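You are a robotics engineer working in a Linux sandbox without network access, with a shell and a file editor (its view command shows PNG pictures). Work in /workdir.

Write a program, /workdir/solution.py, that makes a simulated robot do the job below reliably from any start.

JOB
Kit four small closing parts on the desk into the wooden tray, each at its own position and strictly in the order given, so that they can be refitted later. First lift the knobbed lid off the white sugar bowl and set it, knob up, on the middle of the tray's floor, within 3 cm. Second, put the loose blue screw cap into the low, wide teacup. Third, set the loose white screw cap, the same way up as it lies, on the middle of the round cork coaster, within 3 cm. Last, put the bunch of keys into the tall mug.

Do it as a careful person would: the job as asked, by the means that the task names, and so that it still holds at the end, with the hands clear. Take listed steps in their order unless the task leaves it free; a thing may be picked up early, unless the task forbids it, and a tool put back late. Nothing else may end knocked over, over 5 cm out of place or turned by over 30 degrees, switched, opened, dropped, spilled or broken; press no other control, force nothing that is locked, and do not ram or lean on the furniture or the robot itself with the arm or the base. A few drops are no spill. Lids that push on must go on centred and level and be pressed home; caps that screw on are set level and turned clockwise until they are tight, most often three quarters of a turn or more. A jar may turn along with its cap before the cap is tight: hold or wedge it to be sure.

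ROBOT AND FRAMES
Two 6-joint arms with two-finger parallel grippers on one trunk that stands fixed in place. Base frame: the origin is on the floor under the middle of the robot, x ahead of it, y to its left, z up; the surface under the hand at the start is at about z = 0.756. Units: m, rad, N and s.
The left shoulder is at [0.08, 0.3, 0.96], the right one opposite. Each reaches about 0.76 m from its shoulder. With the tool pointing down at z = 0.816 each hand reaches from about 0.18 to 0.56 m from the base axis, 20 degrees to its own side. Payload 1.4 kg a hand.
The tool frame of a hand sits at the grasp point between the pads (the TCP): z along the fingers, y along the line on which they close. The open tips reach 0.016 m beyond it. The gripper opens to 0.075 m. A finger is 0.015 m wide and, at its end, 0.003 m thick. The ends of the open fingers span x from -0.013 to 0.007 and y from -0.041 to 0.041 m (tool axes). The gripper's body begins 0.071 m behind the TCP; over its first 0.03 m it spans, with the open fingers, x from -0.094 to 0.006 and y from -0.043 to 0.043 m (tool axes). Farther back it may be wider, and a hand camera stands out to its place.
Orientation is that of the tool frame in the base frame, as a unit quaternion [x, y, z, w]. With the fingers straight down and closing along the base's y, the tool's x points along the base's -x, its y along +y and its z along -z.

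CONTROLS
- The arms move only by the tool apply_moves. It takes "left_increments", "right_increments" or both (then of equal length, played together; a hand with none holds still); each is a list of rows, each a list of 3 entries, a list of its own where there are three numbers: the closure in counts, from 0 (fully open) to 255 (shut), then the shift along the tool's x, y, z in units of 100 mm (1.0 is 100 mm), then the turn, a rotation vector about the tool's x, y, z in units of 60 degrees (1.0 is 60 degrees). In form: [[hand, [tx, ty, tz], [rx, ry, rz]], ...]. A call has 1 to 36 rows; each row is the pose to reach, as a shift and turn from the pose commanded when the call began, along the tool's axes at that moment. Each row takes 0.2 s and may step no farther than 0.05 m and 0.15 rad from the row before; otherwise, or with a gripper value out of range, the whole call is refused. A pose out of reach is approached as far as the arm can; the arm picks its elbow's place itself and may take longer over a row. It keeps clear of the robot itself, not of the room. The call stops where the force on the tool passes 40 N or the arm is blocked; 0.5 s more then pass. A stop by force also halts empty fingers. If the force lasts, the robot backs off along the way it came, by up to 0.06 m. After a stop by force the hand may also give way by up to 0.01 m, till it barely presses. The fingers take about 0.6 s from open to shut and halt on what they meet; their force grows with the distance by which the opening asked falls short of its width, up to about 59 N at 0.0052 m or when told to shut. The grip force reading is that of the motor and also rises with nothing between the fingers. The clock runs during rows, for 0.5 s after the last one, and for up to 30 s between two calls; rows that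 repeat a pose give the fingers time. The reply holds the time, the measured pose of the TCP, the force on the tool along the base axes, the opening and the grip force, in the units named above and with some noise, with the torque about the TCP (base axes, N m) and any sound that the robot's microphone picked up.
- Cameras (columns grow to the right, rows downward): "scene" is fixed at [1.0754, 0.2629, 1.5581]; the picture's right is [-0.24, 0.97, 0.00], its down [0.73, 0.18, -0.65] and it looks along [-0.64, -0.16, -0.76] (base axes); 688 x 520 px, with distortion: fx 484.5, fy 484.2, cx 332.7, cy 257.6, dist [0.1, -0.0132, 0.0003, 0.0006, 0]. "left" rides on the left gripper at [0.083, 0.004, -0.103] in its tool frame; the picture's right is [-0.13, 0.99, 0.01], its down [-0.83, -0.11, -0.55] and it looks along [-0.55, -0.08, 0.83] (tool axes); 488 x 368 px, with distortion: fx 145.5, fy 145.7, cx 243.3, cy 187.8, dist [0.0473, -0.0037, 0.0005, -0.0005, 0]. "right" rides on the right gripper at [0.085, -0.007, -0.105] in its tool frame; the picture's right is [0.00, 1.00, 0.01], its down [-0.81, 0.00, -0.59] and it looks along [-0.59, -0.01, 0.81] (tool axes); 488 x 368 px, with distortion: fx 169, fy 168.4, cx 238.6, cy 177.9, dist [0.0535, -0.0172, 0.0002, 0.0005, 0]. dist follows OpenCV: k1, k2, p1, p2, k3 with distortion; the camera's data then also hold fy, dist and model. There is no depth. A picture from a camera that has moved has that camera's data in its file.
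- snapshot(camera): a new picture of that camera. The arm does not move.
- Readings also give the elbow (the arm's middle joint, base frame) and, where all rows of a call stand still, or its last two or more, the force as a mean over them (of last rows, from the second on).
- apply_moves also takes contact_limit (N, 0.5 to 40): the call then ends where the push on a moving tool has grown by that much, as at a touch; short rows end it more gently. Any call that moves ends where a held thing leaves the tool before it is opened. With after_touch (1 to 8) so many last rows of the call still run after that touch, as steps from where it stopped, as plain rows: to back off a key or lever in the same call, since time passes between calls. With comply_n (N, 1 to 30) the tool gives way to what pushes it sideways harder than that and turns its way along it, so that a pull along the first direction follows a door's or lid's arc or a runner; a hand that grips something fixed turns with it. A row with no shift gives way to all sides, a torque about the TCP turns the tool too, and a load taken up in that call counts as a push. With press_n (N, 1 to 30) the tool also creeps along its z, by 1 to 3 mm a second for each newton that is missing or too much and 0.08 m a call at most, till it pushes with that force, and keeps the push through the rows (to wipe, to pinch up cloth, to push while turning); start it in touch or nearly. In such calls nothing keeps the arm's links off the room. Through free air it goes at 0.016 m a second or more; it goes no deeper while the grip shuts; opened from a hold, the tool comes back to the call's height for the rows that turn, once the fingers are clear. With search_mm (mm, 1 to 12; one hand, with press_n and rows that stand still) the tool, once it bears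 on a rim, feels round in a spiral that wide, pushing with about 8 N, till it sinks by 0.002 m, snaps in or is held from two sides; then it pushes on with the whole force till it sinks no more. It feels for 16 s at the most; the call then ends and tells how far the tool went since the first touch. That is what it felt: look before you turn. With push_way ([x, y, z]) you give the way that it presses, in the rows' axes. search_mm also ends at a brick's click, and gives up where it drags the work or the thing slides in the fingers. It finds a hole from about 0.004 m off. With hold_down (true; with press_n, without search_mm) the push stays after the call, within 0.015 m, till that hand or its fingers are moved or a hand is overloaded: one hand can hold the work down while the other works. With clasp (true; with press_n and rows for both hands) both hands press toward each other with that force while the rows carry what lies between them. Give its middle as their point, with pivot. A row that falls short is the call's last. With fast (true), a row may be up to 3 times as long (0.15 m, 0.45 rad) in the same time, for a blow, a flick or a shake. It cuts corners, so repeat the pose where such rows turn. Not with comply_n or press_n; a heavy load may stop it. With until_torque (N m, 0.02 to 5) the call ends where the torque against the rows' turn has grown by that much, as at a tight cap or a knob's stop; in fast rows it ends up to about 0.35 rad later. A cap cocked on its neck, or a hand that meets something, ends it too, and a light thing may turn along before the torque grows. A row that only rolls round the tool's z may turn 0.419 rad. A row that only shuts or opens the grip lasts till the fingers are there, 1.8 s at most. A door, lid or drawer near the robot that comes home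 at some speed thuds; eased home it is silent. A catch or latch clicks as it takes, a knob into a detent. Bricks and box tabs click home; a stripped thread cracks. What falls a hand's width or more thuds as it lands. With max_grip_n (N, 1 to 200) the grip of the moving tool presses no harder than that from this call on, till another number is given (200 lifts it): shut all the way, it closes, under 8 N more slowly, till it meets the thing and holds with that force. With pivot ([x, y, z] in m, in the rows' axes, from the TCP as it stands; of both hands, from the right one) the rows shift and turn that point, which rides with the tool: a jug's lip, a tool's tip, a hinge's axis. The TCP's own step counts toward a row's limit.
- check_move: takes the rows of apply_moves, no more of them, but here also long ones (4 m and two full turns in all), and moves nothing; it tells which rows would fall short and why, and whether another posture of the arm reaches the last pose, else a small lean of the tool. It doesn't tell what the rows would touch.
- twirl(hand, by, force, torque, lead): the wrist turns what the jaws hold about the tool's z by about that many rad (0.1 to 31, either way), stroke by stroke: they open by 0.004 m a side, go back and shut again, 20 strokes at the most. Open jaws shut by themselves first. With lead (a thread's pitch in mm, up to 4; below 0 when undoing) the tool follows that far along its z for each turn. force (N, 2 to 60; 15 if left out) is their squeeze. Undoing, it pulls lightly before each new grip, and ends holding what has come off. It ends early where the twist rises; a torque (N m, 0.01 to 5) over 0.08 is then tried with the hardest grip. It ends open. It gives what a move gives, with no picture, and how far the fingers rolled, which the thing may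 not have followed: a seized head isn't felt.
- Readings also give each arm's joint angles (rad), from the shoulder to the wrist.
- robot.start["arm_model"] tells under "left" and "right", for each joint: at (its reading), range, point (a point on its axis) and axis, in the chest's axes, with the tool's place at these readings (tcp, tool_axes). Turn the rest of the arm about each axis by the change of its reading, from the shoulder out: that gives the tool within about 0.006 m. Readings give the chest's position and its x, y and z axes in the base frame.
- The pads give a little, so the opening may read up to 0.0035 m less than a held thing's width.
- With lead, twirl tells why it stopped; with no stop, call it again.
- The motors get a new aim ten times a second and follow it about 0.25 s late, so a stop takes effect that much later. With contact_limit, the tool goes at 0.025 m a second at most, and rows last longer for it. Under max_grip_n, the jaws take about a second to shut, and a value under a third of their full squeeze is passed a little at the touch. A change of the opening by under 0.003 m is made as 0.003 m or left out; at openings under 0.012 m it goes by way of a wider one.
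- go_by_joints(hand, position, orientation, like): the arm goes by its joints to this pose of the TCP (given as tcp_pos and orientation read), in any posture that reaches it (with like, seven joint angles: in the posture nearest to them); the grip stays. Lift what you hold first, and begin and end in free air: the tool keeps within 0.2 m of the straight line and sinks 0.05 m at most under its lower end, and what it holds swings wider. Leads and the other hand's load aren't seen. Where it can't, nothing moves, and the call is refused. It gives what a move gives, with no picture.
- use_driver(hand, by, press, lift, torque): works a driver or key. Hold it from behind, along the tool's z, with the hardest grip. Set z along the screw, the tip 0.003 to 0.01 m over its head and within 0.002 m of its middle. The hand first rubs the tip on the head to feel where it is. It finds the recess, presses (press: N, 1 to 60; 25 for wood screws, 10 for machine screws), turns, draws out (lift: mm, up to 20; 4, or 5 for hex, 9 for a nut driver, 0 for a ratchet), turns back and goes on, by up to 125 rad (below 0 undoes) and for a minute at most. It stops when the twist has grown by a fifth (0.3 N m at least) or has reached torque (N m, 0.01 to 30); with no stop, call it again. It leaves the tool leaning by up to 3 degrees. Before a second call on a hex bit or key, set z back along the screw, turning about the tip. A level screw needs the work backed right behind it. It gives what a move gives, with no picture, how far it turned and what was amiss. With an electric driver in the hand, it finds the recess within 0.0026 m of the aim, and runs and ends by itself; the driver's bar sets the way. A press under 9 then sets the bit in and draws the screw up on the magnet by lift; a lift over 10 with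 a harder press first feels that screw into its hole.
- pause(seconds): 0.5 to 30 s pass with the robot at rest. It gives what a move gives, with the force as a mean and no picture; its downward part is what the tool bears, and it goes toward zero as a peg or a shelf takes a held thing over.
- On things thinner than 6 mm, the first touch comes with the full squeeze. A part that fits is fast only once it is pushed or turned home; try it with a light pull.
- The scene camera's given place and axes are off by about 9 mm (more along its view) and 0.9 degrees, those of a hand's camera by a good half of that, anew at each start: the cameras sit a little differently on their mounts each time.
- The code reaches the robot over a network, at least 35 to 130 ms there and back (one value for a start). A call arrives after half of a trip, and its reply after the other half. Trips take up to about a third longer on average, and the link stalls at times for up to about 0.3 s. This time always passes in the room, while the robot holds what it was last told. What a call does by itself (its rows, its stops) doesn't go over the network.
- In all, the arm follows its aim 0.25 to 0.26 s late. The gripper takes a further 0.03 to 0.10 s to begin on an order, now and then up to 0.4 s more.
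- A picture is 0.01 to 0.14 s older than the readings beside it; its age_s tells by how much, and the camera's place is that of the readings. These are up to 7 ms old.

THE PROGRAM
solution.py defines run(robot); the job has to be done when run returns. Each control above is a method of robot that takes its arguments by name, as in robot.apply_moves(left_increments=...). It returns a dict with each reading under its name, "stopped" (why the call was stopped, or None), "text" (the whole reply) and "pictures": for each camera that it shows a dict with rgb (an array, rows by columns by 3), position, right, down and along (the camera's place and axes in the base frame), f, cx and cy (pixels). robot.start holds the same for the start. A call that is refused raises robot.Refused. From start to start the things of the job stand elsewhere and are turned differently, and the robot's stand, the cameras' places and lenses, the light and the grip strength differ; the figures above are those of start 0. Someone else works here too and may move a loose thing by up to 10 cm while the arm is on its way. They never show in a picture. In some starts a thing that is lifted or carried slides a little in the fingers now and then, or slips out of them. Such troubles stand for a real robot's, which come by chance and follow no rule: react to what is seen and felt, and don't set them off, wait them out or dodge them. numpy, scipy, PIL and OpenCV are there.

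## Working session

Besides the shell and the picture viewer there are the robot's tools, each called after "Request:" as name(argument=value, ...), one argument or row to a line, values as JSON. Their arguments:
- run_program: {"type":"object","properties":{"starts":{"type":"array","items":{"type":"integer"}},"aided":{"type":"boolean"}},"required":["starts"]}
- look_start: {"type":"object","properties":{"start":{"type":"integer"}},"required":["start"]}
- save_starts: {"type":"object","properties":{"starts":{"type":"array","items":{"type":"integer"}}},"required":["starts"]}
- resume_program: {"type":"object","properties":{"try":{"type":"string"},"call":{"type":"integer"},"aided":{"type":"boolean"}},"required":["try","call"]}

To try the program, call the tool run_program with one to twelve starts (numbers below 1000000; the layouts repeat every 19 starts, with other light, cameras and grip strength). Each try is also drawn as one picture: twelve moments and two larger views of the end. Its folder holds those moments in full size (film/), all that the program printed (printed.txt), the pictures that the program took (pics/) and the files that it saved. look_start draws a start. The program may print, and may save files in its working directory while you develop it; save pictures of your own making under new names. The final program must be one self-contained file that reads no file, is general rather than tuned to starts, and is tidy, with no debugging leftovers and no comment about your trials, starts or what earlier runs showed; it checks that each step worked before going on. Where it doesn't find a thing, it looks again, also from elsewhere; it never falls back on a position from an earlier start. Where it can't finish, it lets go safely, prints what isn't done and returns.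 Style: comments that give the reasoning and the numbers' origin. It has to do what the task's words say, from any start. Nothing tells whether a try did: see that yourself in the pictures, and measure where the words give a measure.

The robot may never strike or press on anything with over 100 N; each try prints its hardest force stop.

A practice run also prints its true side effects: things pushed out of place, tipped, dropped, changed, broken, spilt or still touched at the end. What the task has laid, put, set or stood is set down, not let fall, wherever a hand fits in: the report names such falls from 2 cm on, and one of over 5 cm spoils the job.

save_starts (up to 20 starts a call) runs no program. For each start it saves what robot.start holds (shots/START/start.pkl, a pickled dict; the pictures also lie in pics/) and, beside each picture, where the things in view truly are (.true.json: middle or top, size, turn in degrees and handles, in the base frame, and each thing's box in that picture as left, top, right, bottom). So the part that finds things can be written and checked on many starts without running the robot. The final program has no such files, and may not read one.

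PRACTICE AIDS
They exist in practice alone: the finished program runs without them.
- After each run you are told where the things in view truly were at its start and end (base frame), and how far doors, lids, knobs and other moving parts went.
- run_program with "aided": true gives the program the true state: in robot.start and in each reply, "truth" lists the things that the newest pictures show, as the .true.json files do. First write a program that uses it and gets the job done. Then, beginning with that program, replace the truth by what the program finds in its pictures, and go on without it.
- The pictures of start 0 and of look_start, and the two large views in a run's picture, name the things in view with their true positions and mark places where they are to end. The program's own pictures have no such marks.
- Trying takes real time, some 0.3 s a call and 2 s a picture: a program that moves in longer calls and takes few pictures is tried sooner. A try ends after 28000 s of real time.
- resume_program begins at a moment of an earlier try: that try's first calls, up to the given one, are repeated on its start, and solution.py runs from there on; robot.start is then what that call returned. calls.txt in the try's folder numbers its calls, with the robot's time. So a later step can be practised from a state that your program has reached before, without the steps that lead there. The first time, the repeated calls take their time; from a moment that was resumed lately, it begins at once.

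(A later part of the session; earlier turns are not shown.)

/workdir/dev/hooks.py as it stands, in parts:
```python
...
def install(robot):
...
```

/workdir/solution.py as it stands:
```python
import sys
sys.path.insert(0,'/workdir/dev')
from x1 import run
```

```bash
cd /workdir && printf "import sys\nsys.path.insert(0,'/workdir/dev')\nfrom hooks import run\n" > solution.py && cd dev && (timeout 560 python3 e2.py a 0 1 2 3 4 5 6 7 8 9 > /tmp/a0.txt & timeout 560 python3 e2.py a 10 11 12 13 14 15 16 17 18 > /tmp/a1.txt; wait); cat /tmp/a0.txt /tmp/a1.txt
```

```text
0 l L 0.3+0.1 ln35/35 o0 f0 t0 5s | b R 0.1+0.4 ln10/16 o0 f11 t6 10s | w L 0.3+0.1 ln30/30 o0 f0 t0 4s | k L0 0.1+0.4 ln0/76 o0 f35 t76 7s
1 l L 0.5+0.2 ln50/50 o8 f-0 t0 5s | b R 0.4+3.8 ln40/52 o6 f33 t12 3s | w L 0.1+0.1 ln15/15 o0 f-0 t0 9s | k R0 0.2+0.6 ln10/72 o0 f39 t62 5s
2 l R 0.6+1.7 ln55/60 o8 f1 t5 2s | b R 0.3+1.8 ln30/44 o11 f20 t14 3s | w L 0.4+0.1 ln35/35 o0 f0 t0 4s | k L0 0.8+1.5 ln30/84 o4 f59 t55 1s
3 l L 0.4+0.2 ln45/45 o8 f-0 t0 5s | b R 0.5+3.8 ln45/52 o6 f34 t7 3s | w L 0.1+0.1 ln10/10 o0 f-0 t0 9s | k R0 0.2+0.5 ln5/76 o0 f36 t71 4s
4 l L 0.4+0.1 ln40/40 o0 f0 t0 5s | b R 0.2+0.5 ln20/16 o0 f12 t4 9s | w L 0.3+0.3 ln30/33 o0 f-0 t3 3s | k L0 0.3+0.4 ln0/72 o0 f35 t72 4s
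5 l L 0.3+0.1 ln35/35 o0 f-0 t0 5s | b R 0.1+0.5 ln10/16 o0 f11 t6 9s | w L 0.3+0.1 ln30/30 o0 f0 t0 4s | k L0 0.1+0.4 ln5/76 o0 f35 t71 7s
6 l L 0.4+0.1 ln40/40 o0 f0 t0 6s | b R 0.4+2.6 ln40/48 o11 f23 t8 4s | w L 0.1+0.1 ln5/5 o0 f-0 t0 10s | k [R 3.1 ln0 to [  5. -23.]] R0 0.2+0.5 ln0/68 o4 f36 t68 21s
7 l R 0.6+0.8 ln55/52 o8 f-0 t3 4s | b R 0.1+0.4 ln10/16 o0 f11 t6 7s | w L 0.5+0.6 ln45/50 o0 f0 t5 2s | k L35 0.2+1.5 ln0/80 o6 f48 t80 1s
8 l R 0.6+0.2 ln45/45 o0 f-0 t0 4s | b R 0.2+0.5 ln20/16 o0 f12 t4 7s | w L 0.5+0.4 ln45/45 o7 f0 t0 2s | k L35 0.3+1.6 ln0/80 o6 f48 t80 1s
9 l L 0.4+0.3 ln40/40 o0 f0 t0 5s | b R 0.1+0.5 ln5/16 o0 f10 t11 44s | w L 0.4+0.6 ln35/35 o7 f0 t0 2s | k L0 0.6+0.7 ln0/72 o4 f35 t72 3s
10 l L 0.3+0.1 ln35/35 o0 f0 t0 7s | b R 0.3+5.1 ln30/60 o0 f34 t30 4s | w L 0.1+0.1 ln5/5 o0 f-0 t0 9s | k R35 0.2+0.8 ln10/80 o4 f48 t70 6s
11 l L 0.4+0.1 ln40/40 o0 f0 t0 8s | b R 0.4+2.6 ln35/48 o11 f22 t13 5s | w L 0.1+0.1 ln5/5 o0 f-0 t0 10s | k R35 0.5+0.8 ln0/80 o4 f46 t80 2s
12 l L 0.4+0.1 ln40/40 o0 f0 t0 4s | b R 0.2+0.6 ln20/24 o6 f13 t4 9s | w L 0.4+0.2 ln40/40 o0 f-0 t0 3s | k L0 0.1+0.5 ln0/72 o0 f35 t72 5s
13 l L 0.4+0.5 ln40/43 o0 f-0 t3 4s | b R 0.2+0.5 ln20/16 o0 f12 t4 8s | w L 0.5+0.4 ln45/45 o7 f-0 t0 2s | k [L 3.6 ln5 to [ 15. -23.]] R35 0.2+0.9 ln5/80 o4 f47 t75 13s
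14 l R 0.6+0.6 ln55/52 o8 f-0 t2 4s | b R 0.1+0.5 ln10/16 o0 f11 t6 8s | w L 0.5+0.5 ln45/48 o7 f0 t3 2s | k R35 0.5+1.0 ln25/84 o4 f50 t60 3s
15 l L 0.3+0.1 ln35/35 o0 f-0 t0 5s | b R 0.2+0.4 ln20/20 o0 f12 t0 9s | w L 0.3+0.2 ln30/32 o0 f-0 t2 3s | k R0 0.8+0.5 ln0/76 o0 f35 t76 2s
16 l L 0.4+0.1 ln40/40 o0 f0 t0 5s | b R 0.2+0.4 ln20/20 o0 f12 t0 9s | w L 0.4+0.2 ln35/35 o0 f-0 t0 4s | k L0 0.1+0.5 ln0/72 o0 f35 t72 5s
17 l L 0.3+0.1 ln35/35 o0 f0 t0 5s | b R 0.2+0.4 ln25/20 o0 f10 t5 9s | w L 0.3+0.1 ln30/30 o0 f-0 t0 4s | k L0 0.1+0.4 ln0/72 o0 f35 t72 6s
18 l L 0.3+0.1 ln35/35 o0 f0 t0 5s | b R 0.1+0.4 ln15/8 o6 f9 t7 8s | w L 0.3+0.1 ln30/30 o0 f-0 t0 4s | k [L 3.0 ln0 to [ 15. -23.]] L0 0.2+0.4 ln0/72 o0 f35 t72 55s
```

Request:
run_program(
  starts=[139,136,131],
)

```text
start 139: the program ran to its end; ended at 288 s after 198 calls; force stops 0; side effects: none; picture: runs/034_start139/film.png
truly, at the start (base frame, m): sugar bowl lid middle [0.368, -0.048, 0.84], turned 104.0 degrees; wooden tray middle [0.607, 0.042, 0.795], turned -49.0 degrees; bottle cap middle [0.539, -0.205, 0.771], turned -144.0 degrees; teacup middle [0.676, -0.085, 0.804], turned -139.0 degrees; bottle cap middle [0.31, 0.065, 0.771], turned -134.0 degrees; coaster middle [0.462, 0.101, 0.776], turned -139.0 degrees; bunch of keys middle [0.48, -0.158, 0.767], turned 171.0 degrees; mug middle [0.561, 0.174, 0.821], turned -139.0 degrees; teaspoon middle [0.424, 0.326, 0.771], turned -134.0 degrees; blue cleaning cloth middle [0.327, 0.414, 0.775], its own corners [[0.339, 0.511, 0.767], [0.33, 0.507, 0.773], [0.311, 0.513, 0.774], [0.341, 0.508, 0.782]], 29% lying open; sugar bowl middle [0.368, -0.048, 0.797], turned -139.0 degrees; kettle middle [0.532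, 0.552, 0.878], turned 131.0 degrees; kettle lid middle [0.55, 0.531, 0.979], turned to -0.0 degrees (shut 0.0, open 82.0); kettle base middle [0.553, 0.529, 0.776], turned 131.0 degrees; sponge middle [0.17, 0.505, 0.78]; kettle base cord middle [0.687, 0.591, 0.79]
truly, at the end (base frame, m): sugar bowl lid middle [0.609, 0.042, 0.791], turned 147.0 degrees; wooden tray middle [0.607, 0.042, 0.795], turned -49.0 degrees; bottle cap middle [0.689, -0.075, 0.787], turned -152.0 degrees; teacup middle [0.676, -0.085, 0.804], turned -139.0 degrees; bottle cap middle [0.459, 0.101, 0.786], turned -138.0 degrees; coaster middle [0.462, 0.101, 0.776], turned -139.0 degrees; bunch of keys middle [0.575, 0.191, 0.813], turned 41.0 degrees; mug middle [0.561, 0.174, 0.821], turned -139.0 degrees; blue cleaning cloth middle [0.327, 0.414, 0.775], its own corners [[0.339, 0.511, 0.767], [0.33, 0.507, 0.773], [0.311, 0.513, 0.774], [0.341, 0.508, 0.782]], 29% lying open; teaspoon middle [0.424, 0.326, 0.771], turned -134.0 degrees; sponge middle [0.17, 0.505, 0.78]; sugar bowl middle [0.367, -0.047, 0.797], turned -139.0 degrees; kettle lid middle [0.55, 0.531, 0.979], turned to -0.0 degrees (shut 0.0, open 82.0); desk left drawer middle [0.205, 0.352, 0.662], slid to 0.0 (shut 0.0, open 0.35); spray bottle trigger middle [0.157, 0.657, 0.989], turned to -0.0 degrees (shut 0.0, open 20.0); kettle middle [0.532, 0.552, 0.878], turned 131.0 degrees
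truly, parts that move: kettle lid turns from 0 (shut) to 82 (open) degrees: -0 at the start, -0 to -0 on the way, -0 at the end; spray bottle trigger turns from 0 (shut) to 20 (open) degrees: -0 at the start, -0 to -0 on the way, -0 at the end; desk left drawer slides from 0 (shut) to 350 (open) mm: 0 at the start, 0 to 0 on the way, 0 at the end
All four parts are kitted.

start 136: the program ran to its end; ended at 266 s after 190 calls; force stops 0; side effects: none; picture: runs/034_start136/film.png
truly, at the start (base frame, m): sugar bowl lid middle [0.41, -0.036, 0.844], turned 164.0 degrees; wooden tray middle [0.637, 0.033, 0.799], turned -50.0 degrees; bottle cap middle [0.559, -0.215, 0.775], turned -136.0 degrees; teacup middle [0.704, -0.094, 0.808], turned -140.0 degrees; bottle cap middle [0.338, 0.066, 0.775], turned -141.0 degrees; coaster middle [0.493, 0.094, 0.78], turned -140.0 degrees; bunch of keys middle [0.469, -0.138, 0.771], turned 70.0 degrees; mug middle [0.592, 0.166, 0.825], turned -140.0 degrees; teaspoon middle [0.422, 0.293, 0.775], turned -122.0 degrees; blue cleaning cloth middle [0.362, 0.409, 0.779], its own corners [[0.375, 0.505, 0.771], [0.366, 0.502, 0.777], [0.347, 0.508, 0.778], [0.377, 0.503, 0.786]], 29% lying open; desk left drawer middle [0.238, 0.348, 0.666], slid to 0.0 (shut 0.0, open 0.35); sugar bowl middle [0.41, -0.036, 0.801], turned -152.0 degrees; sponge middle [0.238, 0.507, 0.784]; kettle middle [0.569, 0.545, 0.882], turned 130.0 degrees; kettle lid middle [0.586, 0.523, 0.983], turned to -0.0 degrees (shut 0.0, open 82.0); kettle base middle [0.589, 0.521, 0.78], turned 130.0 degrees
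truly, at the end (base frame, m): sugar bowl lid middle [0.638, 0.033, 0.795], turned -158.0 degrees; wooden tray middle [0.637, 0.033, 0.799], turned -50.0 degrees; bottle cap middle [0.712, -0.09, 0.791], turned -97.0 degrees; teacup middle [0.704, -0.094, 0.808], turned -140.0 degrees; bottle cap middle [0.492, 0.095, 0.79], turned -139.0 degrees; coaster middle [0.493, 0.094, 0.78], turned -140.0 degrees; bunch of keys middle [0.606, 0.18, 0.815], turned 44.0 degrees; mug middle [0.592, 0.166, 0.825], turned -140.0 degrees; blue cleaning cloth middle [0.362, 0.409, 0.779], its own corners [[0.375, 0.505, 0.771], [0.366, 0.502, 0.777], [0.347, 0.508, 0.778], [0.377, 0.503, 0.786]], 29% lying open; teaspoon middle [0.422, 0.293, 0.775], turned -122.0 degrees; sponge middle [0.238, 0.507, 0.784]; spray bottle middle [0.157, 0.586, 0.903], turned -102.0 degrees; desk left drawer middle [0.238, 0.348, 0.666], slid to 0.0 (shut 0.0, open 0.35); sugar bowl middle [0.409, -0.035, 0.801], turned -151.0 degrees; kettle lid middle [0.586, 0.523, 0.983], turned to -0.0 degrees (shut 0.0, open 82.0); kettle middle [0.569, 0.545, 0.882], turned 130.0 degrees
truly, parts that move: desk left drawer slides from 0 (shut) to 350 (open) mm: 0 at the start, 0 to 0 on the way, 0 at the end; kettle lid turns from 0 (shut) to 82 (open) degrees: -0 at the start, -0 to -0 on the way, -0 at the end; spray bottle trigger turns from 0 (shut) to 20 (open) degrees: -0 at the start, -0 to -0 on the way, -0 at the end; table lamp switch slides from 0 (shut) to 2 (open) mm: -0 at the start, -0 to -0 on the way, -0 at the end
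Setback: the fingers missed the keys.
All four parts are kitted.

start 131: the program ran to its end; ended at 249 s after 180 calls; force stops 0; side effects: none; picture: runs/034_start131/film.png
truly, at the start (base frame, m): sugar bowl lid middle [0.47, 0.268, 0.841], turned 17.0 degrees; wooden tray middle [0.591, 0.032, 0.796], turned -129.0 degrees; bottle cap middle [0.32, 0.053, 0.772], turned 140.0 degrees; teacup middle [0.478, -0.056, 0.805], turned 141.0 degrees; bottle cap middle [0.549, 0.348, 0.772], turned 142.0 degrees; coaster middle [0.626, 0.184, 0.777], turned 141.0 degrees; bunch of keys middle [0.369, 0.128, 0.768], turned -69.0 degrees; mug middle [0.714, 0.099, 0.821], turned 141.0 degrees; sugar bowl middle [0.47, 0.268, 0.797], turned 159.0 degrees; crumpled tissue middle [0.434, -0.198, 0.778]; crumpled tissue middle [0.424, -0.398, 0.776]; used glass middle [0.53, -0.313, 0.815], turned -168.0 degrees; leftover water bottle middle [0.578, -0.417, 0.871], turned -125.0 degrees; crumpled tissue middle [0.249, -0.439, 0.776]; bottle cap middle [0.578, -0.417, 0.974], turned -125.0 degrees; empty water bottle middle [0.533, -0.502, 0.871], turned 158.0 degrees
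truly, at the end (base frame, m): sugar bowl lid middle [0.592, 0.031, 0.792], turned -4.0 degrees; wooden tray middle [0.591, 0.032, 0.796], turned -129.0 degrees; bottle cap middle [0.487, -0.064, 0.788], turned 115.0 degrees; teacup middle [0.478, -0.056, 0.805], turned 141.0 degrees; bottle cap middle [0.627, 0.184, 0.787], turned 175.0 degrees; coaster middle [0.626, 0.184, 0.777], turned 141.0 degrees; bunch of keys middle [0.73, 0.089, 0.812], turned -35.0 degrees; mug middle [0.714, 0.099, 0.821], turned 141.0 degrees; crumpled tissue middle [0.249, -0.439, 0.776]; sugar bowl middle [0.469, 0.268, 0.797], turned 158.0 degrees; crumpled tissue middle [0.424, -0.398, 0.776]; crumpled tissue middle [0.434, -0.198, 0.778]; bottle cap middle [0.578, -0.417, 0.974], turned -125.0 degrees; used glass middle [0.53, -0.313, 0.815], turned -168.0 degrees; leftover water bottle middle [0.578, -0.417, 0.871], turned -125.0 degrees; empty water bottle middle [0.533, -0.502, 0.871], turned 158.0 degrees
truly, parts that move: desk left drawer slides from 0 (shut) to 350 (open) mm: 0 at the start, 0 to 0 on the way, 0 at the end; kettle lid turns from 0 (shut) to 82 (open) degrees: -0 at the start, -0 to -0 on the way, -0 at the end
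Setback: the left arm was stopped: stopped in row 7 (left hand): the held thing left the tool; the commanded pose is now the measured one.
All four parts are kitted.
```

```bash
cd /workdir && cat dev/lg.sh; for s in 139 136; do echo == $s; dev/lg.sh 034_start$s 'GRIP keys' 40 | cut -c1-220; done; echo; grep -n 'GRIP\|stopped' runs/034_start131/log.txt | cut -c1-250
```

```text
#!/bin/bash
# lg.sh run 'from-pattern' nlines [all]
f=$(ls -d /workdir/runs/$1 | tail -1)/log.txt
sed -n "/$2/,\$p" $f | ( [ -n "$4" ] && cat || grep -v -E ' mv .*\] $|stage [0-9]+\.|  round|  coaster' ) | sed -E "s/\('J'.*//; s/np.float64//; s/array//; s/([0-9]\.[0-9]{3})[0-9]+/\1/g; s/, /,/g; s/ +/ /g" | cut -c1-170 | head -$3
== 139
 273 GRIP keys ('right',3.06,215,'lean 0 head 25 at [453.9,-181.0,780.7]',19.0) STOP lean 0 head -55 at [440.1,-126.1,780.7]
 288 VIEW 26 scene miss seen li mu te tr wh desk [765.7] {} 
 289 keys 0.537 [([ 0.479,-0.158 ]),(3.001)]
 289 VIEW 27 right miss seen bo ke mu tr wh desk [765.6] {'keys': [479.1,-158.1,0.0]} 
 297 stage 0 [0.0,-0.5,0.3]
 297 DOWN keys lean 0 head 27 at [454.7,-180.3,780.3] desk [765.6]
 321 stage 0 [-0.5,-0.7,-1.2]
 321 DOWN keys lean 0 head -55 at [440.6,-125.4,780.9] desk [765.6]
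 323 DOWN keys lean 0 head -55 at [441.4,-124.7,781.1] desk [765.6]
 329 keys 0.629 [([ 0.466,-0.147]),(1.605)]
 329 VIEW 28 scene miss seen bo co ke li mu te tr wh desk [765.6] 
 329 off keys 0.349
 334 GRIP keys ('right',1.18,0,'lean 0 head 92 at [465.1,-124.9,780.6]',19.0) 
 343 VIEW 29 scene miss seen li mu te tr wh desk [765.6] {} 
 344 keys 0.659 [([ 0.466,-0.145]),(1.640)]
 344 VIEW 30 right miss seen bo ke li tr desk [765.6] {'keys': [466.4,-145.4,0.0]} 
 355 stage 0 [1.5,0.3,0.2]
 355 DOWN keys lean 0 head 94 at [462.9,-123.2,780.4] desk [765.6]
 361 RELEASE keys (0.71,'lean 72 head 58 at [567.0,179.8,874.9]',72.0)
 370 VIEW 31 scene miss seen bo li mu te tr wh desk [765.6] {} 
 371 VIEW 32 right miss seen mu desk [765.6] {} 
 372 RELEASE keys (0.53,'lean 72 head 59 at [566.6,179.6,877.4]',69.5)
 389 stage 0 [-0.5,-0.3,-0.0]
 389 DOWN keys lean 72 head 58 at [567.2,179.9,877.5] desk [765.6]
 391 DOWN keys lean 73 head 58 at [567.7,180.5,878.5] desk [765.6]
 399 VIEW 33 scene miss seen bo li mu te tr wh desk [765.6] {'mug': [571.7,185.6,8.9]} 
 400 VIEW 34 scene miss seen bo co li mu te tr wh desk [765.6] 
 400 off lid 0.001
 401 VIEW 35 scene miss seen bo li mu te tr wh desk [765.6] {'teacup': [682.4,-76.9,8.7]} 
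 402 VIEW 36 scene miss seen bo co li mu te tr wh desk [765.6] 
 402 off white cap 0.001
== 136
 267 GRIP keys ('right',1.37,0,'lean 0 head 70 at [475.9,-113.8,785.3]',19.0) 
 274 VIEW 26 scene miss seen li mu te tr desk [770.3] {} 
 275 keys 0.669 [([ 0.468 ,-0.134]),(1.256)]
 275 VIEW 27 right miss seen bo ke te tr desk [770.2] {'keys': [468.6,-134.1,0.0]} 
 285 stage 0 [-0.6,-0.3,-0.8]
 285 DOWN keys lean 0 head 72 at [475.8,-112.2,786.1] desk [770.2]
 297 keys 0.615 [([ 0.512 ,-0.176]),(1.466)]
 297 VIEW 28 scene miss seen bo co ke li mu te tr wh desk [770.2] 
 297 off keys 0.370
 301 GRIP keys ('right',1.43,0,'lean 5 head 84 at [514.5,-153.8,785.8]',19.0) 
 310 VIEW 29 scene miss seen li mu te tr wh desk [770.2] {} 
 311 keys 0.667 [([ 0.512 ,-0.176]),(1.466)]
 311 VIEW 30 right miss seen bo ke te tr desk [770.3] {'keys': [512.6,-176.1,0.0]} 
 325 stage 0 [-0.5,-0.5,-0.7]
 325 DOWN keys lean 5 head 84 at [515.0,-153.3,786.6] desk [770.3]
 331 RELEASE keys (0.93,'lean 76 head 57 at [597.4,176.5,880.1]',71.7)
 340 VIEW 31 scene miss seen bo li mu te tr desk [770.3] {} 
 341 VIEW 32 right miss seen mu tr desk [770.1] {} 
 341 RELEASE keys (0.74,'lean 72 head 57 at [597.9,177.7,880.9]',70.3)
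 359 stage 0 [-0.0,0.1,3.6]
 359 DOWN keys lean 72 head 57 at [597.9,177.6,877.3] desk [770.1]
 361 DOWN keys lean 72 head 57 at [598.6,178.0,879.0] desk [770.1]
 369 VIEW 33 scene miss seen bo li mu te tr wh desk [770.1] {'mug': [602.9,182.7,8.9]} 
 370 VIEW 34 scene miss seen bo co li mu te tr wh desk [770.1] 
 370 off lid 0.001
 372 VIEW 35 scene miss seen bo li mu te tr wh desk [770.1] {'teacup': [711.8,-80.7,8.7]} 
 373 VIEW 36 scene miss seen bo co li mu te tr wh desk [770.1] 
 373 off white cap 0.003

13:  23 GRIP lid ('left', 1.02, -6, 'lean 40 head -6 at [487.7, 276.4, 856.2]', 37.0) 
25:  54 GRIP lid ('left', 0.89, -6, 'lean 35 head -6 at [468.4, 269.1, 858.2]', 37.2) 
83: 115 GRIP blue cap ('right', 1.19, 54, 'lean 15 head 54 at [320.5, 49.5, 781.0]', 49.9) 
143: 183 GRIP white cap ('left', 1.0, -30, 'lean 30 head -30 at [548.6, 349.3, 783.1]', 49.9) 
207: 249 GRIP keys ('left', 1.12, 0, 'lean 0 head -66 at [380.2, 106.4, 777.6]', 19.0) 
228: 273    mv l 7 t191.3 at [376.9, 102.9, 824.0] lag [0.0, 0.0, 0.0, 0.0, 0.0, 0.0] gap 0.0 F [-0.1, -0.1, 0.2] {'stopped': 'stopped in row 7 (left hand): the held thing left the tool; the commanded pose is now the measured one', 'stopped in row 7 
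236: 288 GRIP keys ('left', 1.25, 0, 'lean 10 head -64 at [382.1, 101.6, 778.4]', 19.0) 
```

```bash
cd /workdir && tail -45 runs/031_start139/calls.txt | cut -c1-150; cat runs/031_start139/printed.txt; ls dev
```

```text
88 128.8 s snapshot
89 142.4 s apply_moves
90 142.5 s snapshot
91 142.7 s snapshot
92 144.3 s apply_moves
93 145.1 s apply_moves
94 145.9 s apply_moves
95 146.8 s apply_moves
96 147.6 s apply_moves
97 148.4 s apply_moves
98 149.2 s apply_moves
99 150.1 s apply_moves
100 152.5 s apply_moves
101 154.5 s apply_moves
102 157.2 s apply_moves
103 157.4 s snapshot
104 157.6 s snapshot
105 159.2 s apply_moves
106 160.0 s apply_moves
107 160.9 s apply_moves
108 161.7 s apply_moves
109 162.5 s apply_moves
110 163.4 s apply_moves
111 164.2 s apply_moves
112 165.0 s apply_moves
113 165.9 s apply_moves
114 166.7 s apply_moves
115 167.5 s apply_moves
116 168.3 s apply_moves
117 169.8 s apply_moves
118 171.8 s apply_moves
119 175.9 s apply_moves
120 176.0 s snapshot
121 177.1 s snapshot
122 178.2 s snapshot
123 179.3 s snapshot
124 180.3 s snapshot
125 181.3 s snapshot
126 182.4 s snapshot
127 183.5 s snapshot
128 184.5 s snapshot
129 185.6 s snapshot
130 186.2 s snapshot
131 186.8 s snapshot
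132 187.0 s snapshot
Setback: no hand can take the keys to the mug.
Setback: no hand can take the keys to the mug.
Setback: no hand can take the keys to the mug.
Setback: no hand can take the keys to the mug.
Setback: no hand can take the keys to the mug.
Setback: no hand can take the keys to the mug.
Setback: no hand can take the keys to the mug.
Setback: no hand can take the keys to the mug.
Not done: the keys into the mug.
S.json
__pycache__
base0.py
bel.pkl
collect1.py
collect2.py
crop.py
e1.py
e10.py
e11.py
e12.py
e13.py
e14.py
e15.py
e16.py
e17.py
e18.py
e19.py
e2.py
e20.py
e21.py
e22.py
e23.py
e24.py
e25.py
e26.py
e27.py
e3.py
e4.py
e5.py
e6.py
e7.py
e8.py
e9.py
ed.py
exp1.py
exp2.py
fing.py
hooks.py
k1.py
k2.py
k3.py
k4.py
k5.py
k6.py
k7.py
k8.py
k9.py
lg.sh
mount.pkl
o1
o2
reg.pkl
score.py
shape.py
show1.py
sol.py
sv.py
t1.py
t10.py
t2.py
t3.py
t4.py
t5.py
t6.py
t7.py
t8.py
t9.py
truecam.py
unused.py
vu.py
x1.py
z1.py
z2.py
z3.py
z4.py
z5.py
z6.py
z7.py
z8.py
```

```bash
cd /workdir && cat > dev/resume.py <<'EOF'
from hooks import *
import hooks
class Wrap:
    def __init__(s,r):
        s._r=r;st=dict(r.start);pics={}
        for c in('scene','left','right'):
            rep=r.snapshot(camera=c);pics[c]=rep['pictures'][c]
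        rep=r.pause(seconds=.5);st.update(rep);st['pictures']=pics;s.start=st
    def __getattr__(s,k): return getattr(s._r,k)
def run(robot):
    w=Wrap(robot);install(w);sol.run(w)
EOF
printf "import sys\nsys.path.insert(0,'/workdir/dev')\nfrom resume import run\n" > solution.py
```

```text
(no output)
```

Request:
resume_program(
  try="031_start139",
  call=119,
)

```text
start 139: the program ran to its end; ended at 706 s after 314 calls; force stops 0; side effects: sugar bowl tipped; sugar bowl on the floor; sugar bowl was pushed out of place; picture: runs/035_start139/film.png
truly, at the start (base frame, m): sugar bowl lid middle [0.368, -0.048, 0.84], turned 104.0 degrees; wooden tray middle [0.607, 0.042, 0.795], turned -49.0 degrees; bottle cap middle [0.539, -0.205, 0.771], turned -144.0 degrees; teacup middle [0.676, -0.085, 0.804], turned -139.0 degrees; bottle cap middle [0.31, 0.065, 0.771], turned -134.0 degrees; coaster middle [0.462, 0.101, 0.776], turned -139.0 degrees; bunch of keys middle [0.48, -0.158, 0.767], turned 171.0 degrees; mug middle [0.561, 0.174, 0.821], turned -139.0 degrees; teaspoon middle [0.424, 0.326, 0.771], turned -134.0 degrees; blue cleaning cloth middle [0.327, 0.414, 0.775], its own corners [[0.339, 0.511, 0.767], [0.33, 0.507, 0.773], [0.311, 0.513, 0.774], [0.341, 0.508, 0.782]], 29% lying open; sugar bowl middle [0.368, -0.048, 0.797], turned -139.0 degrees; kettle middle [0.532, 0.552, 0.878], turned 131.0 degrees; kettle lid middle [0.55, 0.531, 0.979], turned to -0.0 degrees (shut 0.0, open 82.0); kettle base middle [0.553, 0.529, 0.776], turned 131.0 degrees; sponge middle [0.17, 0.505, 0.78]; kettle base cord middle [0.687, 0.591, 0.79]
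truly, at the end (base frame, m): sugar bowl lid middle [0.609, 0.044, 0.791], turned 147.0 degrees; wooden tray middle [0.607, 0.042, 0.795], turned -49.0 degrees; bottle cap middle [0.689, -0.076, 0.787], turned -151.0 degrees; teacup middle [0.676, -0.085, 0.804], turned -139.0 degrees; bottle cap middle [0.458, 0.101, 0.786], turned -138.0 degrees; coaster middle [0.462, 0.101, 0.776], turned -139.0 degrees; bunch of keys middle [0.576, 0.19, 0.813], turned 19.0 degrees; mug middle [0.561, 0.174, 0.821], turned -139.0 degrees; blue cleaning cloth middle [0.327, 0.414, 0.775], its own corners [[0.339, 0.511, 0.767], [0.33, 0.507, 0.773], [0.311, 0.513, 0.774], [0.341, 0.508, 0.782]], 29% lying open; teaspoon middle [0.424, 0.326, 0.771], turned -134.0 degrees; sponge middle [0.17, 0.505, 0.78]; kettle lid middle [0.55, 0.531, 0.979], turned to -0.0 degrees (shut 0.0, open 82.0); desk left drawer middle [0.205, 0.352, 0.662], slid to 0.0 (shut 0.0, open 0.35); spray bottle trigger middle [0.157, 0.657, 0.989], turned to -0.0 degrees (shut 0.0, open 20.0); kettle middle [0.532, 0.552, 0.878], turned 131.0 degrees; spray bottle middle [0.129, 0.633, 0.899], turned -139.0 degrees
truly, parts that move: kettle lid turns from 0 (shut) to 82 (open) degrees: -0 at the start, -0 to -0 on the way, -0 at the end; spray bottle trigger turns from 0 (shut) to 20 (open) degrees: -0 at the start, -0 to -0 on the way, -0 at the end; desk left drawer slides from 0 (shut) to 350 (open) mm: 0 at the start, 0 to 0 on the way, 0 at the end
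Setback: the lid can't be found.
Setback: the lid can't be found.
Setback: the lid can't be found.
Setback: the lid can't be found.
Setback: the lid can't be found.
Setback: the lid can't be found.
Setback: the lid can't be found.
All four parts are kitted.
```

```bash
cd /workdir && dev/lg.sh 035_start139 'VIEW 1 ' 60 | cut -c1-200
```

```text
 9 VIEW 1 scene miss {'lid','bowl','blue cap'} seen co ke mu te tr wh desk [763.3] 
 30 MOUNT right [2.1,-3.8,-0.4,4.9,-6.3,-6.2]
 30 VIEW 2 right miss seen mu te tr wh desk [761.7] {} 
 30 VIEW 3 right miss seen mu te tr desk [764.6] {} 
 30 VIEW 4 right miss seen te tr wh desk [766.1] {} 
 35 VIEW 5 right miss {'lid'} seen tr wh desk [766.1] {} 
 40 VIEW 6 right miss {'lid'} seen te tr desk [764.5] {} 
 56 MOUNT left [-0.3,-5.1,-2.1,-1.6,1.1,-4.9]
 57 VIEW 7 left miss seen mu te tr desk [763.8] {} 
 57 VIEW 8 left miss seen mu tr desk [763.8] {} 
 57 VIEW 9 left miss seen mu te tr desk [763.9] {} 
 61 VIEW 10 left miss {'lid'} seen mu tr desk [764.8] {} 
 66 VIEW 11 left miss {'lid'} seen mu tr desk [765.2] {} 
 75 VIEW 12 right miss {'lid'} seen mu te tr desk [765.2] {} 
 83 keys 0.614 [([ 0.432,-0.087]),(2.862)]
 83 VIEW 13 scene miss {'lid','bowl','blue cap'} seen co ke mu te tr wh desk [765.3] 
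 89 VIEW 14 right miss {'lid'} seen tr wh desk [765.2] {} 
 93 VIEW 15 right miss {'lid'} seen te tr desk [765.0] {} 
 102 VIEW 16 left miss {'lid'} seen mu tr wh desk [765.4] {} 
 107 VIEW 17 left miss {'lid'} seen mu tr wh desk [765.6] {} 
 117 VIEW 18 right miss {'lid'} seen mu te tr desk [765.7] {} 
 124 keys 0.603 [([ 0.431,-0.087]),(2.862)]
 124 VIEW 19 scene miss {'lid','bowl','blue cap'} seen co ke mu te tr wh desk [765.8] 
 130 VIEW 20 right miss {'lid'} seen tr wh desk [765.8] {} 
 134 VIEW 21 right miss {'lid'} seen te tr desk [765.6] {} 
 144 VIEW 22 left miss {'lid'} seen mu tr wh desk [765.9] {} 
 148 VIEW 23 left miss {'lid'} seen mu tr wh desk [766.1] {} 
 158 VIEW 24 right miss {'lid'} seen mu te tr desk [766.1] {} 
 167 keys 0.601 [([ 0.431,-0.088]),(2.862)]
 167 VIEW 25 scene miss {'lid','bowl','blue cap'} seen co ke mu te tr wh desk [766.1] 
 172 VIEW 26 right miss {'lid'} seen tr wh desk [766.1] {} 
 177 VIEW 27 right miss {'lid'} seen te tr desk [766.1] {} 
 187 VIEW 28 left miss {'lid'} seen mu tr wh desk [766.3] {} 
 191 VIEW 29 left miss {'lid'} seen mu tr wh desk [766.3] {} 
 200 VIEW 30 right miss {'lid'} seen mu te tr desk [766.4] {} 
 208 keys 0.611 [([ 0.431,-0.088]),(2.862)]
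 208 VIEW 31 scene miss {'lid','bowl','blue cap'} seen co ke mu te tr wh desk [766.4] 
 214 VIEW 32 right miss {'lid'} seen tr wh desk [766.4] {} 
 218 VIEW 33 right miss {'lid'} seen te tr desk [766.4] {} 
 227 VIEW 34 left miss {'lid'} seen mu tr wh desk [766.6] {} 
 232 VIEW 35 left miss {'lid'} seen mu tr wh desk [766.6] {} 
 240 VIEW 36 right miss {'lid'} seen mu te tr desk [766.6] {} 
 247 keys 0.607 [([ 0.431,-0.088]),(2.862)]
 247 VIEW 37 scene miss {'lid','bowl','blue cap'} seen co ke mu te tr wh desk [766.6] 
 253 VIEW 38 right miss {'lid'} seen tr wh desk [766.7] {} 
 257 VIEW 39 right miss {'lid'} seen te tr desk [766.6] {} 
 265 VIEW 40 left miss {'lid'} seen mu tr wh desk [766.8] {} 
 269 VIEW 41 left miss {'lid'} seen mu tr wh desk [766.8] {} 
 279 VIEW 42 right miss {'lid'} seen mu te tr desk [766.8] {} 
 286 keys 0.607 [([ 0.430,-0.088]),(2.862)]
 286 VIEW 43 scene miss {'lid','bowl','blue cap'} seen co ke mu te tr wh desk [766.9] 
 292 VIEW 44 right miss {'lid'} seen tr wh desk [766.9] {} 
 296 VIEW 45 right miss {'lid'} seen te tr desk [766.9] {} 
 305 VIEW 46 left miss {'lid'} seen mu tr wh desk [767.0] {} 
 310 VIEW 47 left miss {'lid'} seen mu tr wh desk [767.0] {} 
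 320 VIEW 48 right miss {'lid'} seen mu te tr desk [767.0] {} 
 328 keys 0.619 [([ 0.430,-0.088]),(2.862)]
 328 VIEW 49 scene miss {'lid','bowl','blue cap'} seen co ke mu te tr wh desk [767.1] 
 333 VIEW 50 right miss {'lid'} seen tr wh desk [767.1] {} 
 337 VIEW 51 right miss {'lid'} seen te tr desk [767.1] {} 
```

View /workdir/runs/035_start139/film.png

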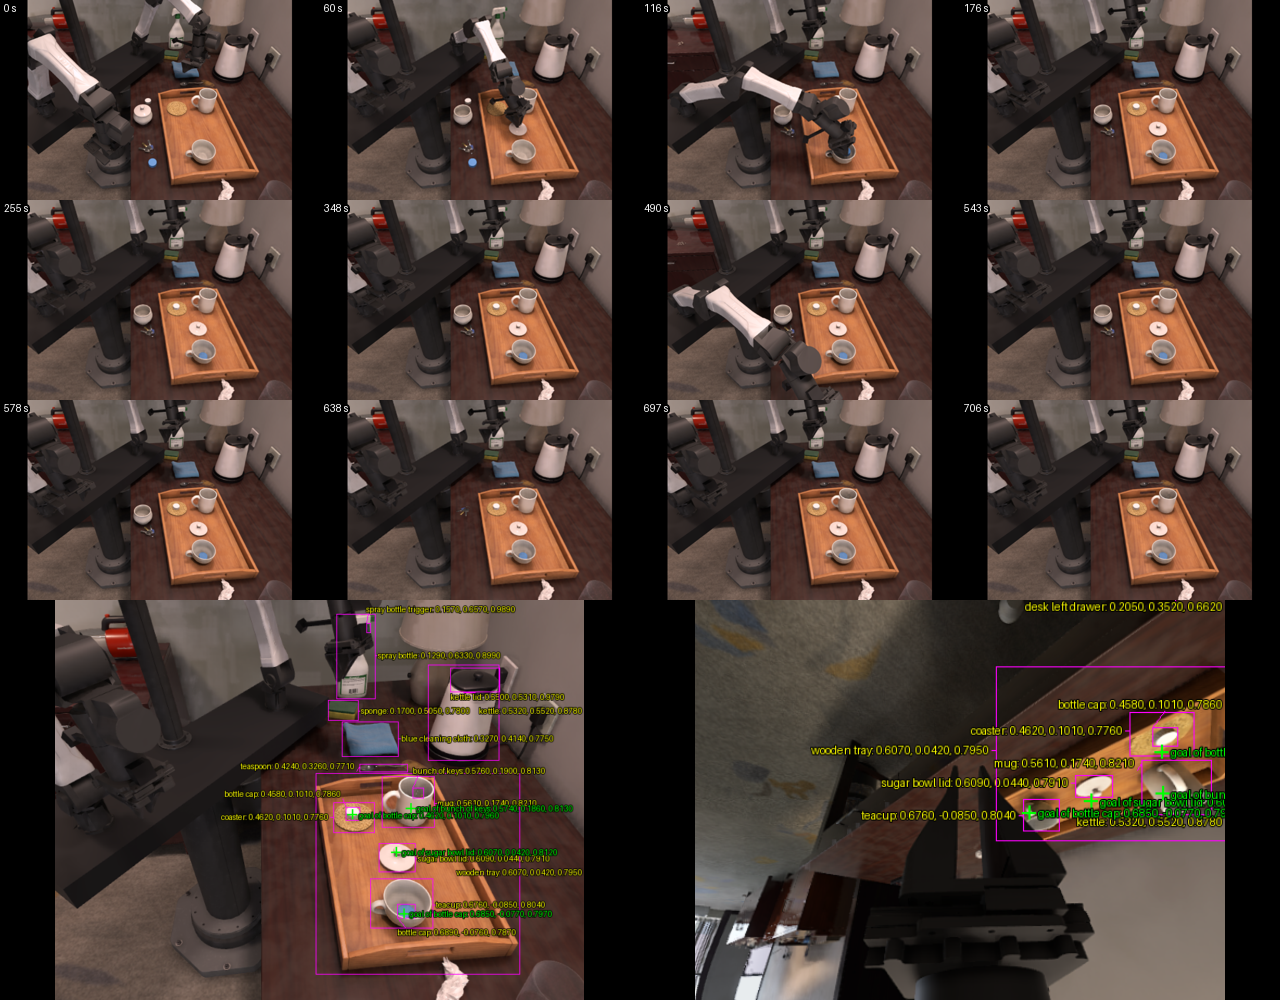

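```bash
cd /workdir && cat src/p4*
```

```text
# ------------------------------------------------------------------------------------- finding

SEARCH_MARGIN = 0.25   # parts lie within 0.1 of the tray, and may be moved or roll farther


def peaks(score, count, apart):
    """Rows and columns of the highest scores, at least that many cells apart."""
    rows, columns = np.nonzero((score == cv2.dilate(score, disc(apart))) & (score > 0))
    order = np.argsort(-score[rows, columns])[:count]
    return list(zip(rows[order], columns[order]))


def smooth_over(values, shown, cells):
    """A local mean of the values that are shown."""
    weight = shown.astype(np.float32)
    if values.ndim == 3:
        weight = np.dstack([weight] * values.shape[2])
    return (cv2.GaussianBlur(values * weight, (0, 0), cells)
            / (cv2.GaussianBlur(weight, (0, 0), cells) + 1e-6))


def find_tray(belief, view):
    """Place and yaw of the tray-sized rectangle that is most clearly yellower than all round it."""
    grid = Grid((0.6, 0), 0.65, 0.005)
    rgb, shown = view.from_above(belief, grid.at_height(belief["desk"][0] + 0.8 * TRAY_SIDE))
    red, green, blue = np.moveaxis(rgb.astype(np.float32), -1, 0)
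    yellowness = np.where(red > green, (green - blue) / (green + blue + 20), -1)
    # By light and finish the desk has up to 0.15 and the wood from 0.1 on: try several levels.
    woods = [np.clip((yellowness - level) / 0.04, -1, 1) * shown
             for level in (0, 0.04, 0.08, 0.12, 0.16, 0.2, 0.25)]
    places = Grid((0, 0), 0.32, grid.cell).places
    best = (0.3, None)
    for yaw in np.radians(np.arange(0, 180, 1.5)):
        beyond = (abs(places @ about(Z, yaw)[:2, :2]) - TRAY_HALF).max(-1)
        # The outline counts most, as crockery covers much of the inside.
        kernel = np.where(abs(beyond) < 0.03, -np.sign(beyond), 0.2 * (beyond < 0))
        kernel = (kernel / abs(kernel).sum()).astype(np.float32)
        for wood in woods:
            score = cv2.filter2D(wood, -1, kernel, borderType=cv2.BORDER_CONSTANT)
            cell = np.unravel_index(score.argmax(), score.shape)
            if score[cell] > best[0]:
                best = score[cell], (grid.places[cell], yaw)
    note("tray", best[0])
    return best[1]


def blueness(rgb):
    """About 0.35 for the blue cap (down to 0.1 in a glare), -0.05 for china and -0.5 for wood."""
    red, _, blue = np.moveaxis(rgb.astype(float), -1, 0)
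    return (blue - red) / (blue + red + 20)


def has_colour(name, rgb):
    """Whether a colour suits the inside of that thing's rim, under any cast of the light."""
    red, green, tint = rgb[..., 0], rgb[..., 1], blueness(rgb)
    if name == "blue cap":
        return (tint > 0.13) & (green > 1.15 * red)
    least = -0.35 if name in CUPS else -0.2   # a cup's inside mirrors the wood
    return (tint > least) & (tint < 0.13) & (green > 0.72 * red) & (green > 45)


def rim_candidates(belief, view, name, rise):
    """Places where a circle like the thing's rim is brighter inside than outside."""
    radius, height = SHAPES[name].rim
    grid = Grid(belief["tray"], TRAY_HALF[0] + SEARCH_MARGIN, 0.002)
    rgb, shown = view.from_above(belief, grid.at_height(belief["desk"][0] + rise + height))
    slopes = gradient(rgb[..., 2], 1.0)
    slopes *= (shown / (norm(slopes, axis=-1) + 3))[..., None]
    places = Grid((0, 0), radius + 0.008, grid.cell).places
    # A cup's rim is a thin bright ring, so it has a second edge toward the shaded inside.
    edges = [(0.003, 1), (-0.003, -0.7)] if name in CUPS else [(0.001, 1)]
    ring = sum(weight * np.exp(-0.5 * ((norm(places, axis=-1) - radius - offset) / 0.0015) ** 2)
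               for offset, weight in edges)
    kernel = (-unit(places) * (ring / abs(ring).sum())[..., None]).astype(np.float32)
    score = sum(cv2.filter2D(slopes[..., k], -1, kernel[..., k]) for k in (0, 1))
    coloured = has_colour(name, rgb).astype(np.float32)
    score *= smooth_over(coloured, shown, 0.4 * radius / grid.cell) > 0.6
    # The cups stand in the tray; beside it, the open bowl would pass for one.
    margin = 0 if name in CUPS else SEARCH_MARGIN
    score *= (score > 0.2) & (beyond_tray(belief, grid.places) < margin)
    return [grid.places[cell] for cell in peaks(score, 6, 5)]


def is_taken(belief, view, name, others):
    """Whether the thing's rim, as the view sees it, is really the rim of one of the others."""
    eye = view.camera(belief)[:3, 3]
    ray = apply(thing_pose(belief, name), SHAPES[name].rim[1] * Z) - eye
    for other in others:
        if SHAPES[other].rim:
            middle = apply(thing_pose(belief, other), SHAPES[other].rim[1] * Z)
            if norm(eye + ray * (middle[2] - eye[2]) / ray[2] - middle) < SHAPES[other].rim[0]:
                return True
    return False


def has_face(belief, view, name):
    """Whether what lies inside a fitted rim is shaded as that thing is."""
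    radius, height = SHAPES[name].rim
    inwards = (0.001, 0.002, 0.003, 0.008) if name == "lid" else (0.005, 0.008, 0.011)
    rings = [circle(radius - inward, height, 36) for inward in inwards]
    rgb, shown = view.from_above(belief, apply(thing_pose(belief, name), rings))
    grey = rgb.mean(2)[:, shown.all(0)] + 1
    if name in CUPS or grey.size == 0:
        return name in CUPS
    if name == "lid":
        # Inside its rim the lid keeps 0.9 of its brightness; the open bowl, as wide, keeps 0.6.
        return np.median(grey[-1] / grey[:-1].max(0)) > 0.85
    # A cap's flat top is even within 0.05; spoons and crumpled paper vary by 0.4 or more.
    return np.ptp(np.quantile(grey, [0.1, 0.9])) < 0.25 * np.median(grey)


def find_round(belief, view, name, confirmed):
    """The best fit of a round thing's whole outline: its quality and its numbers, or None."""
    relief = Relief(belief, without=set(SHAPES) - confirmed)
    starts = [(place, float(floor_rise(belief, place)))
              for place in rim_candidates(belief, view, name, TRAY_FLOOR / 2)]
    if name == "lid":
        starts += [(place, LID_SEAT) for place in rim_candidates(belief, view, name, LID_SEAT)
                   if beyond_tray(belief, place) > 0]
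    # A cap's small outline is easily matched by chance, so nearly all of it has to lie on edges.
    least = {"white cap": 0.88, "blue cap": 0.75}.get(name, 0.6)
    # Glare can bleach the blue cap but not tint the white one, so a blue sighting overrules.
    rivals = confirmed - {"white cap"} if name == "blue cap" else confirmed
    fits = []
    for place, rise in starts:
        names = [name, "bowl"] if rise == LID_SEAT else [name]
        if name == "lid" and "bowl" not in (*names, *belief.found):
            continue   # until the bowl has been seen, the lid is looked for on it
        trial = copy.deepcopy(belief)
        for part in names:
            trial.place(part, trial[name] if part == "bowl" else place, rise * (part == name))
            reaches = (4, 3, 2, 1.5) if part == name else (1.5,)
            trial = Outlines(trial, view, [part], relief).fit(trial, trial.mean, reaches, [part])
        support = Outlines(trial, view, names, relief).support(trial)
        hits, shown, _ = np.sum(list(support.values()), 0)
        size_error = abs(trial[name][4] - 1)
        if (is_confirmed(*support[name]) and hits > least * shown and size_error < 0.1
                and has_face(trial, view, name) and not is_taken(trial, view, name, rivals)):
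            # On its bowl the lid looks much like a larger one on the desk behind: favour the bowl.
            seated = "bowl" in belief.found & set(names) and norm(place - belief["bowl"][:2]) < 0.02
            fits.append((hits / (shown + 10) - 2 * size_error + 0.2 * seated, trial[name]))
            note("fit", name, trial, fits[-1][0], support)
    return max(fits, key=lambda fit: fit[0], default=None)


def floor_view(belief, view, grid, name):
    """The bare desk and tray floor from above, where the view shows them steeply enough."""
    bare = copy.copy(belief)
    bare.found = belief.found - {name}
    relief = Relief(bare)
    thickness = SHAPES[name].top[1][0]
    points = grid.at_height(relief.desk + floor_rise(bare, grid.places) + 0.6 * thickness)
    rgb, shown = view.from_above(belief, points, relief)
    shown &= sample(relief.height, relief.grid.cells(points)) < points[..., 2]
    shown &= unit(view.camera(belief)[:3, 3] - points)[..., 2] > 0.45
    shown &= beyond_tray(belief, grid.places) < SEARCH_MARGIN
    return rgb, cv2.erode(shown.astype(np.uint8), disc(round(0.004 / grid.cell))) > 0


def find_coaster(belief, view):
    """The coaster's place, or None. Cork has the tray's colour, but is speckled."""
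    grid = Grid(belief["tray"], 0.3, 0.002)
    rgb, shown = floor_view(belief, view, grid, "coaster")
    red, green, blue = np.moveaxis(cv2.GaussianBlur(rgb.astype(np.float32), (0, 0), 1.5), -1, 0)
    shown &= beyond_tray(belief, grid.places) < 0
    shown &= cv2.erode(((red > 1.3 * blue + 10) & (red > green)).astype(np.uint8), disc(2)) > 0
    if not shown.any():
        return None
    # Speckle is the contrast in the weakest direction: wood grain and edges have only one.
    gx, gy = np.moveaxis(gradient(np.cbrt(rgb[..., 1:].mean(2)), 0.5), -1, 0)
    xx, xy, yy = (smooth_over(product, shown, 1.5) for product in (gx * gx, gx * gy, gy * gy))
    speckle = np.sqrt(np.maximum((xx + yy) / 2 - np.hypot((xx - yy) / 2, xy), 1e-6))
    speckle /= np.quantile(speckle[shown], 0.35)   # that of wood, which covers most of the floor
    window = norm(Grid((0, 0), 0.06, grid.cell).places, axis=-1) < COASTER_RADIUS + 0.005
    # Cork has four times as much in a sharp picture, and twice as much in a soft or grainy one.
    for level in (2.5, 2.0, 1.7):
        cork = np.clip(2.5 * (speckle / level - 1), -1, 1) * shown
        score = cv2.filter2D(cork.astype(float), -1, window / window.sum())
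        place = grid.places[np.unravel_index(score.argmax(), score.shape)]
        note("coaster", score.max(), place, level)
        if score.max() > 0.5:
            return place
        # A glimpse past the hand is enough to tell that it still lies where it did.
        if score.max() > 0.15 and "coaster" in belief.found:
            if norm(place - belief["coaster"][:2]) < 0.012:
                return belief["coaster"][:2]
    return None


def edge_fields(looks, faint):
    """Two accounts of the edges in an image of KEY_LOOKS' measures: how they run (as doubled
    angles, since metal may be lighter or darker than wood), and how the hue changes across them.

    All edges that aren't faint count alike, so that a lamp's glare can't outweigh the rest.
    """
    slopes, hues = gradient(looks, 1.7), gradient(looks[..., :2], 1.7)
    gx, gy = np.split(slopes, 2, axis=2)
    runs = np.dstack([(gx * gx - gy * gy).sum(2), (2 * gx * gy).sum(2)])
    return (runs / ((slopes ** 2).sum(2, keepdims=True) + faint ** 2),
            hues / np.sqrt((hues ** 2).sum(2, keepdims=True) + faint ** 2))


def draw_keys(places, yaw, mirrored):
    """The keys' looks from above, at a grid of places round their middle."""
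    per_mm, half = 2, 44
    image = np.zeros((2 * half * per_mm + 1,) * 2 + (3,), np.float32)

    def cells(points):
        points = np.array(points) * [1, -1 if mirrored else 1]
        return np.round((points + half) * per_mm).astype(np.int32)

    middle, radius = KEY_RING
    cv2.circle(image, cells(middle).tolist(), round(radius * per_mm), KEY_LOOKS["steel"], 2)
    for look, blades in KEY_BLADES.items():
        cv2.polylines(image, cells(blades), False, KEY_LOOKS[look], 8 * per_mm)
    for look, corners in KEY_HEADS.items():
        cv2.fillPoly(image, [cells(corners)], KEY_LOOKS[look])
    return sample(cv2.GaussianBlur(image, (0, 0), 0.7 * per_mm),
                  (1000 * places @ about(Z, yaw)[:2, :2] + half) * per_mm)


def match_keys(belief, view, grid, yaws):
    """The best correlation of the keys' edges, either face up, with the view: score, place, yaw."""
    rgb, shown = floor_view(belief, view, grid, "keys")
    red, green, blue = np.moveaxis(np.log(rgb + 12.0), -1, 0)   # the 12 calms dark pixels' grain
    looks = np.dstack([blue - green, green - red, green / 2])
    fields = [field * shown[..., None] for field in edge_fields(looks, 0.025)]
    places = Grid((0, 0), 0.042, grid.cell).places
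    window = (norm(places, axis=-1) < 0.042).astype(np.float32)
    # The small constant keeps a blank patch of wood from correlating by its grain alone.
    scales = [np.sqrt(cv2.filter2D((field ** 2).sum(2) + 0.02, -1, window)) for field in fields]
    best = (-1,)
    for yaw, mirrored in itertools.product(yaws, (False, True)):
        templates = edge_fields(draw_keys(places, yaw, mirrored), 0.035)
        score = sum(cv2.filter2D(field[..., k], -1, template[..., k] / norm(template)) / scale
                    for field, scale, template in zip(fields, scales, templates)
                    for k in range(field.shape[2])) / 2
        cell = np.unravel_index(score.argmax(), score.shape)
        if score[cell] > best[0]:
            best = score[cell], grid.places[cell], yaw
    return best


def find_keys(belief, view):
    """The keys' place and yaw, or None."""
    grids = [Grid(belief["keys"], 0.08, 0.002)] if "keys" in belief.found else []
    for grid in grids + [Grid(belief["tray"], TRAY_HALF[0] + SEARCH_MARGIN, 0.002)]:
        _, place, yaw = match_keys(belief, view, grid, np.radians(np.arange(0, 360, 12)))
        score, *found = match_keys(belief, view, Grid(place, 0.07, 0.001),
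                                   yaw + np.radians(np.arange(-12, 13, 2)))
        note("keys", score, found)
        if score > 0.4:   # the keys score about 0.6, and crumpled paper up to 0.3
            return found
    return None


def lies_in_cup(belief, view, name, cup):
    """Whether a part shows through a cup's mouth: the cap as 7 x 7 mm that are bluer than the
    china, the keys as thin streaks that are darker against it than its own shading ever gets."""
    radius, height = SHAPES[cup].rim
    middle = apply(thing_pose(belief, cup), height * Z)
    grid = Grid(middle, radius, 0.001)
    rgb, shown = view.from_above(belief, grid.at_height(middle[2]))
    shown &= norm(grid.places - middle[:2], axis=-1) < radius - 0.006
    if not shown.any():
        return False
    if name == "blue cap":
        tint = blueness(rgb[shown])
        return (tint > max(np.median(tint) + 0.13, 0.07)).sum() > 50
    grey = cv2.GaussianBlur(rgb.mean(2), (0, 0), 1) + 8
    return (shown & (grey < 0.72 * cv2.morphologyEx(grey, cv2.MORPH_CLOSE, disc(7)))).sum() > 5


class Sight:
    """All that the pictures have told so far."""

    def __init__(self):
        self.belief = Belief()

    def take_in(self, view, wanted):
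        """Update the belief by a view, search it for the wanted things that aren't where they
        were, and return the names of the things that it shows."""
        if view.side:
            self.belief.reset(view.side + " play", np.zeros(6), HAND_PLAY)
        for name in self.belief.found:   # anything may have been nudged since the last picture
            self.belief.loosen(name, [0.0003, 0.0003, 0, 0.0005, 0])
        result = register(self.belief, view) if "tray" in self.belief.found else None
        if view.side is None and (result is None or "tray" not in result[1]):
            tray = find_tray(self.belief, view)
            if tray is not None:
                self.belief.place("tray", tray[0], 0, tray[1])
                result = register(self.belief, view)
        if result is None:
            if view.side is None:
                return set()
            result = self.belief, set()   # the arm's readings alone place a hand's camera
        if self._search_round(view, *result, wanted):
            result = register(self.belief, view) or result
        self.belief, seen = result
        return seen | self._search_flat(view, wanted)

    def _search_round(self, view, fitted, confirmed, wanted):
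        """Find the missing round things, the clearest first, since their rims look alike."""
        confirmed = set(confirmed)
        missing = [name for name in SHAPES if name in wanted - confirmed and SHAPES[name].rim]
        any_found = False
        while missing:
            fits = {name: fit for name in missing
                    if (fit := find_round(fitted, view, name, confirmed))}
            note("round", fits)
            missing = sorted(fits, key=lambda name: -fits[name][0])
            if missing:
                name = missing.pop(0)
                fitted.rest(name, fits[name][1])
                confirmed.add(name)
                self.belief, any_found = fitted, True
        return any_found

    def _search_flat(self, view, wanted):
        seen = set()
        if "coaster" in wanted and (place := find_coaster(self.belief, view)) is not None:
            self.belief.place("coaster", place, TRAY_FLOOR)
            seen.add("coaster")
        if "keys" in wanted and (keys := find_keys(self.belief, view)) is not None:
            self.belief.rest("keys", *keys)
            seen.add("keys")
        return seen
```

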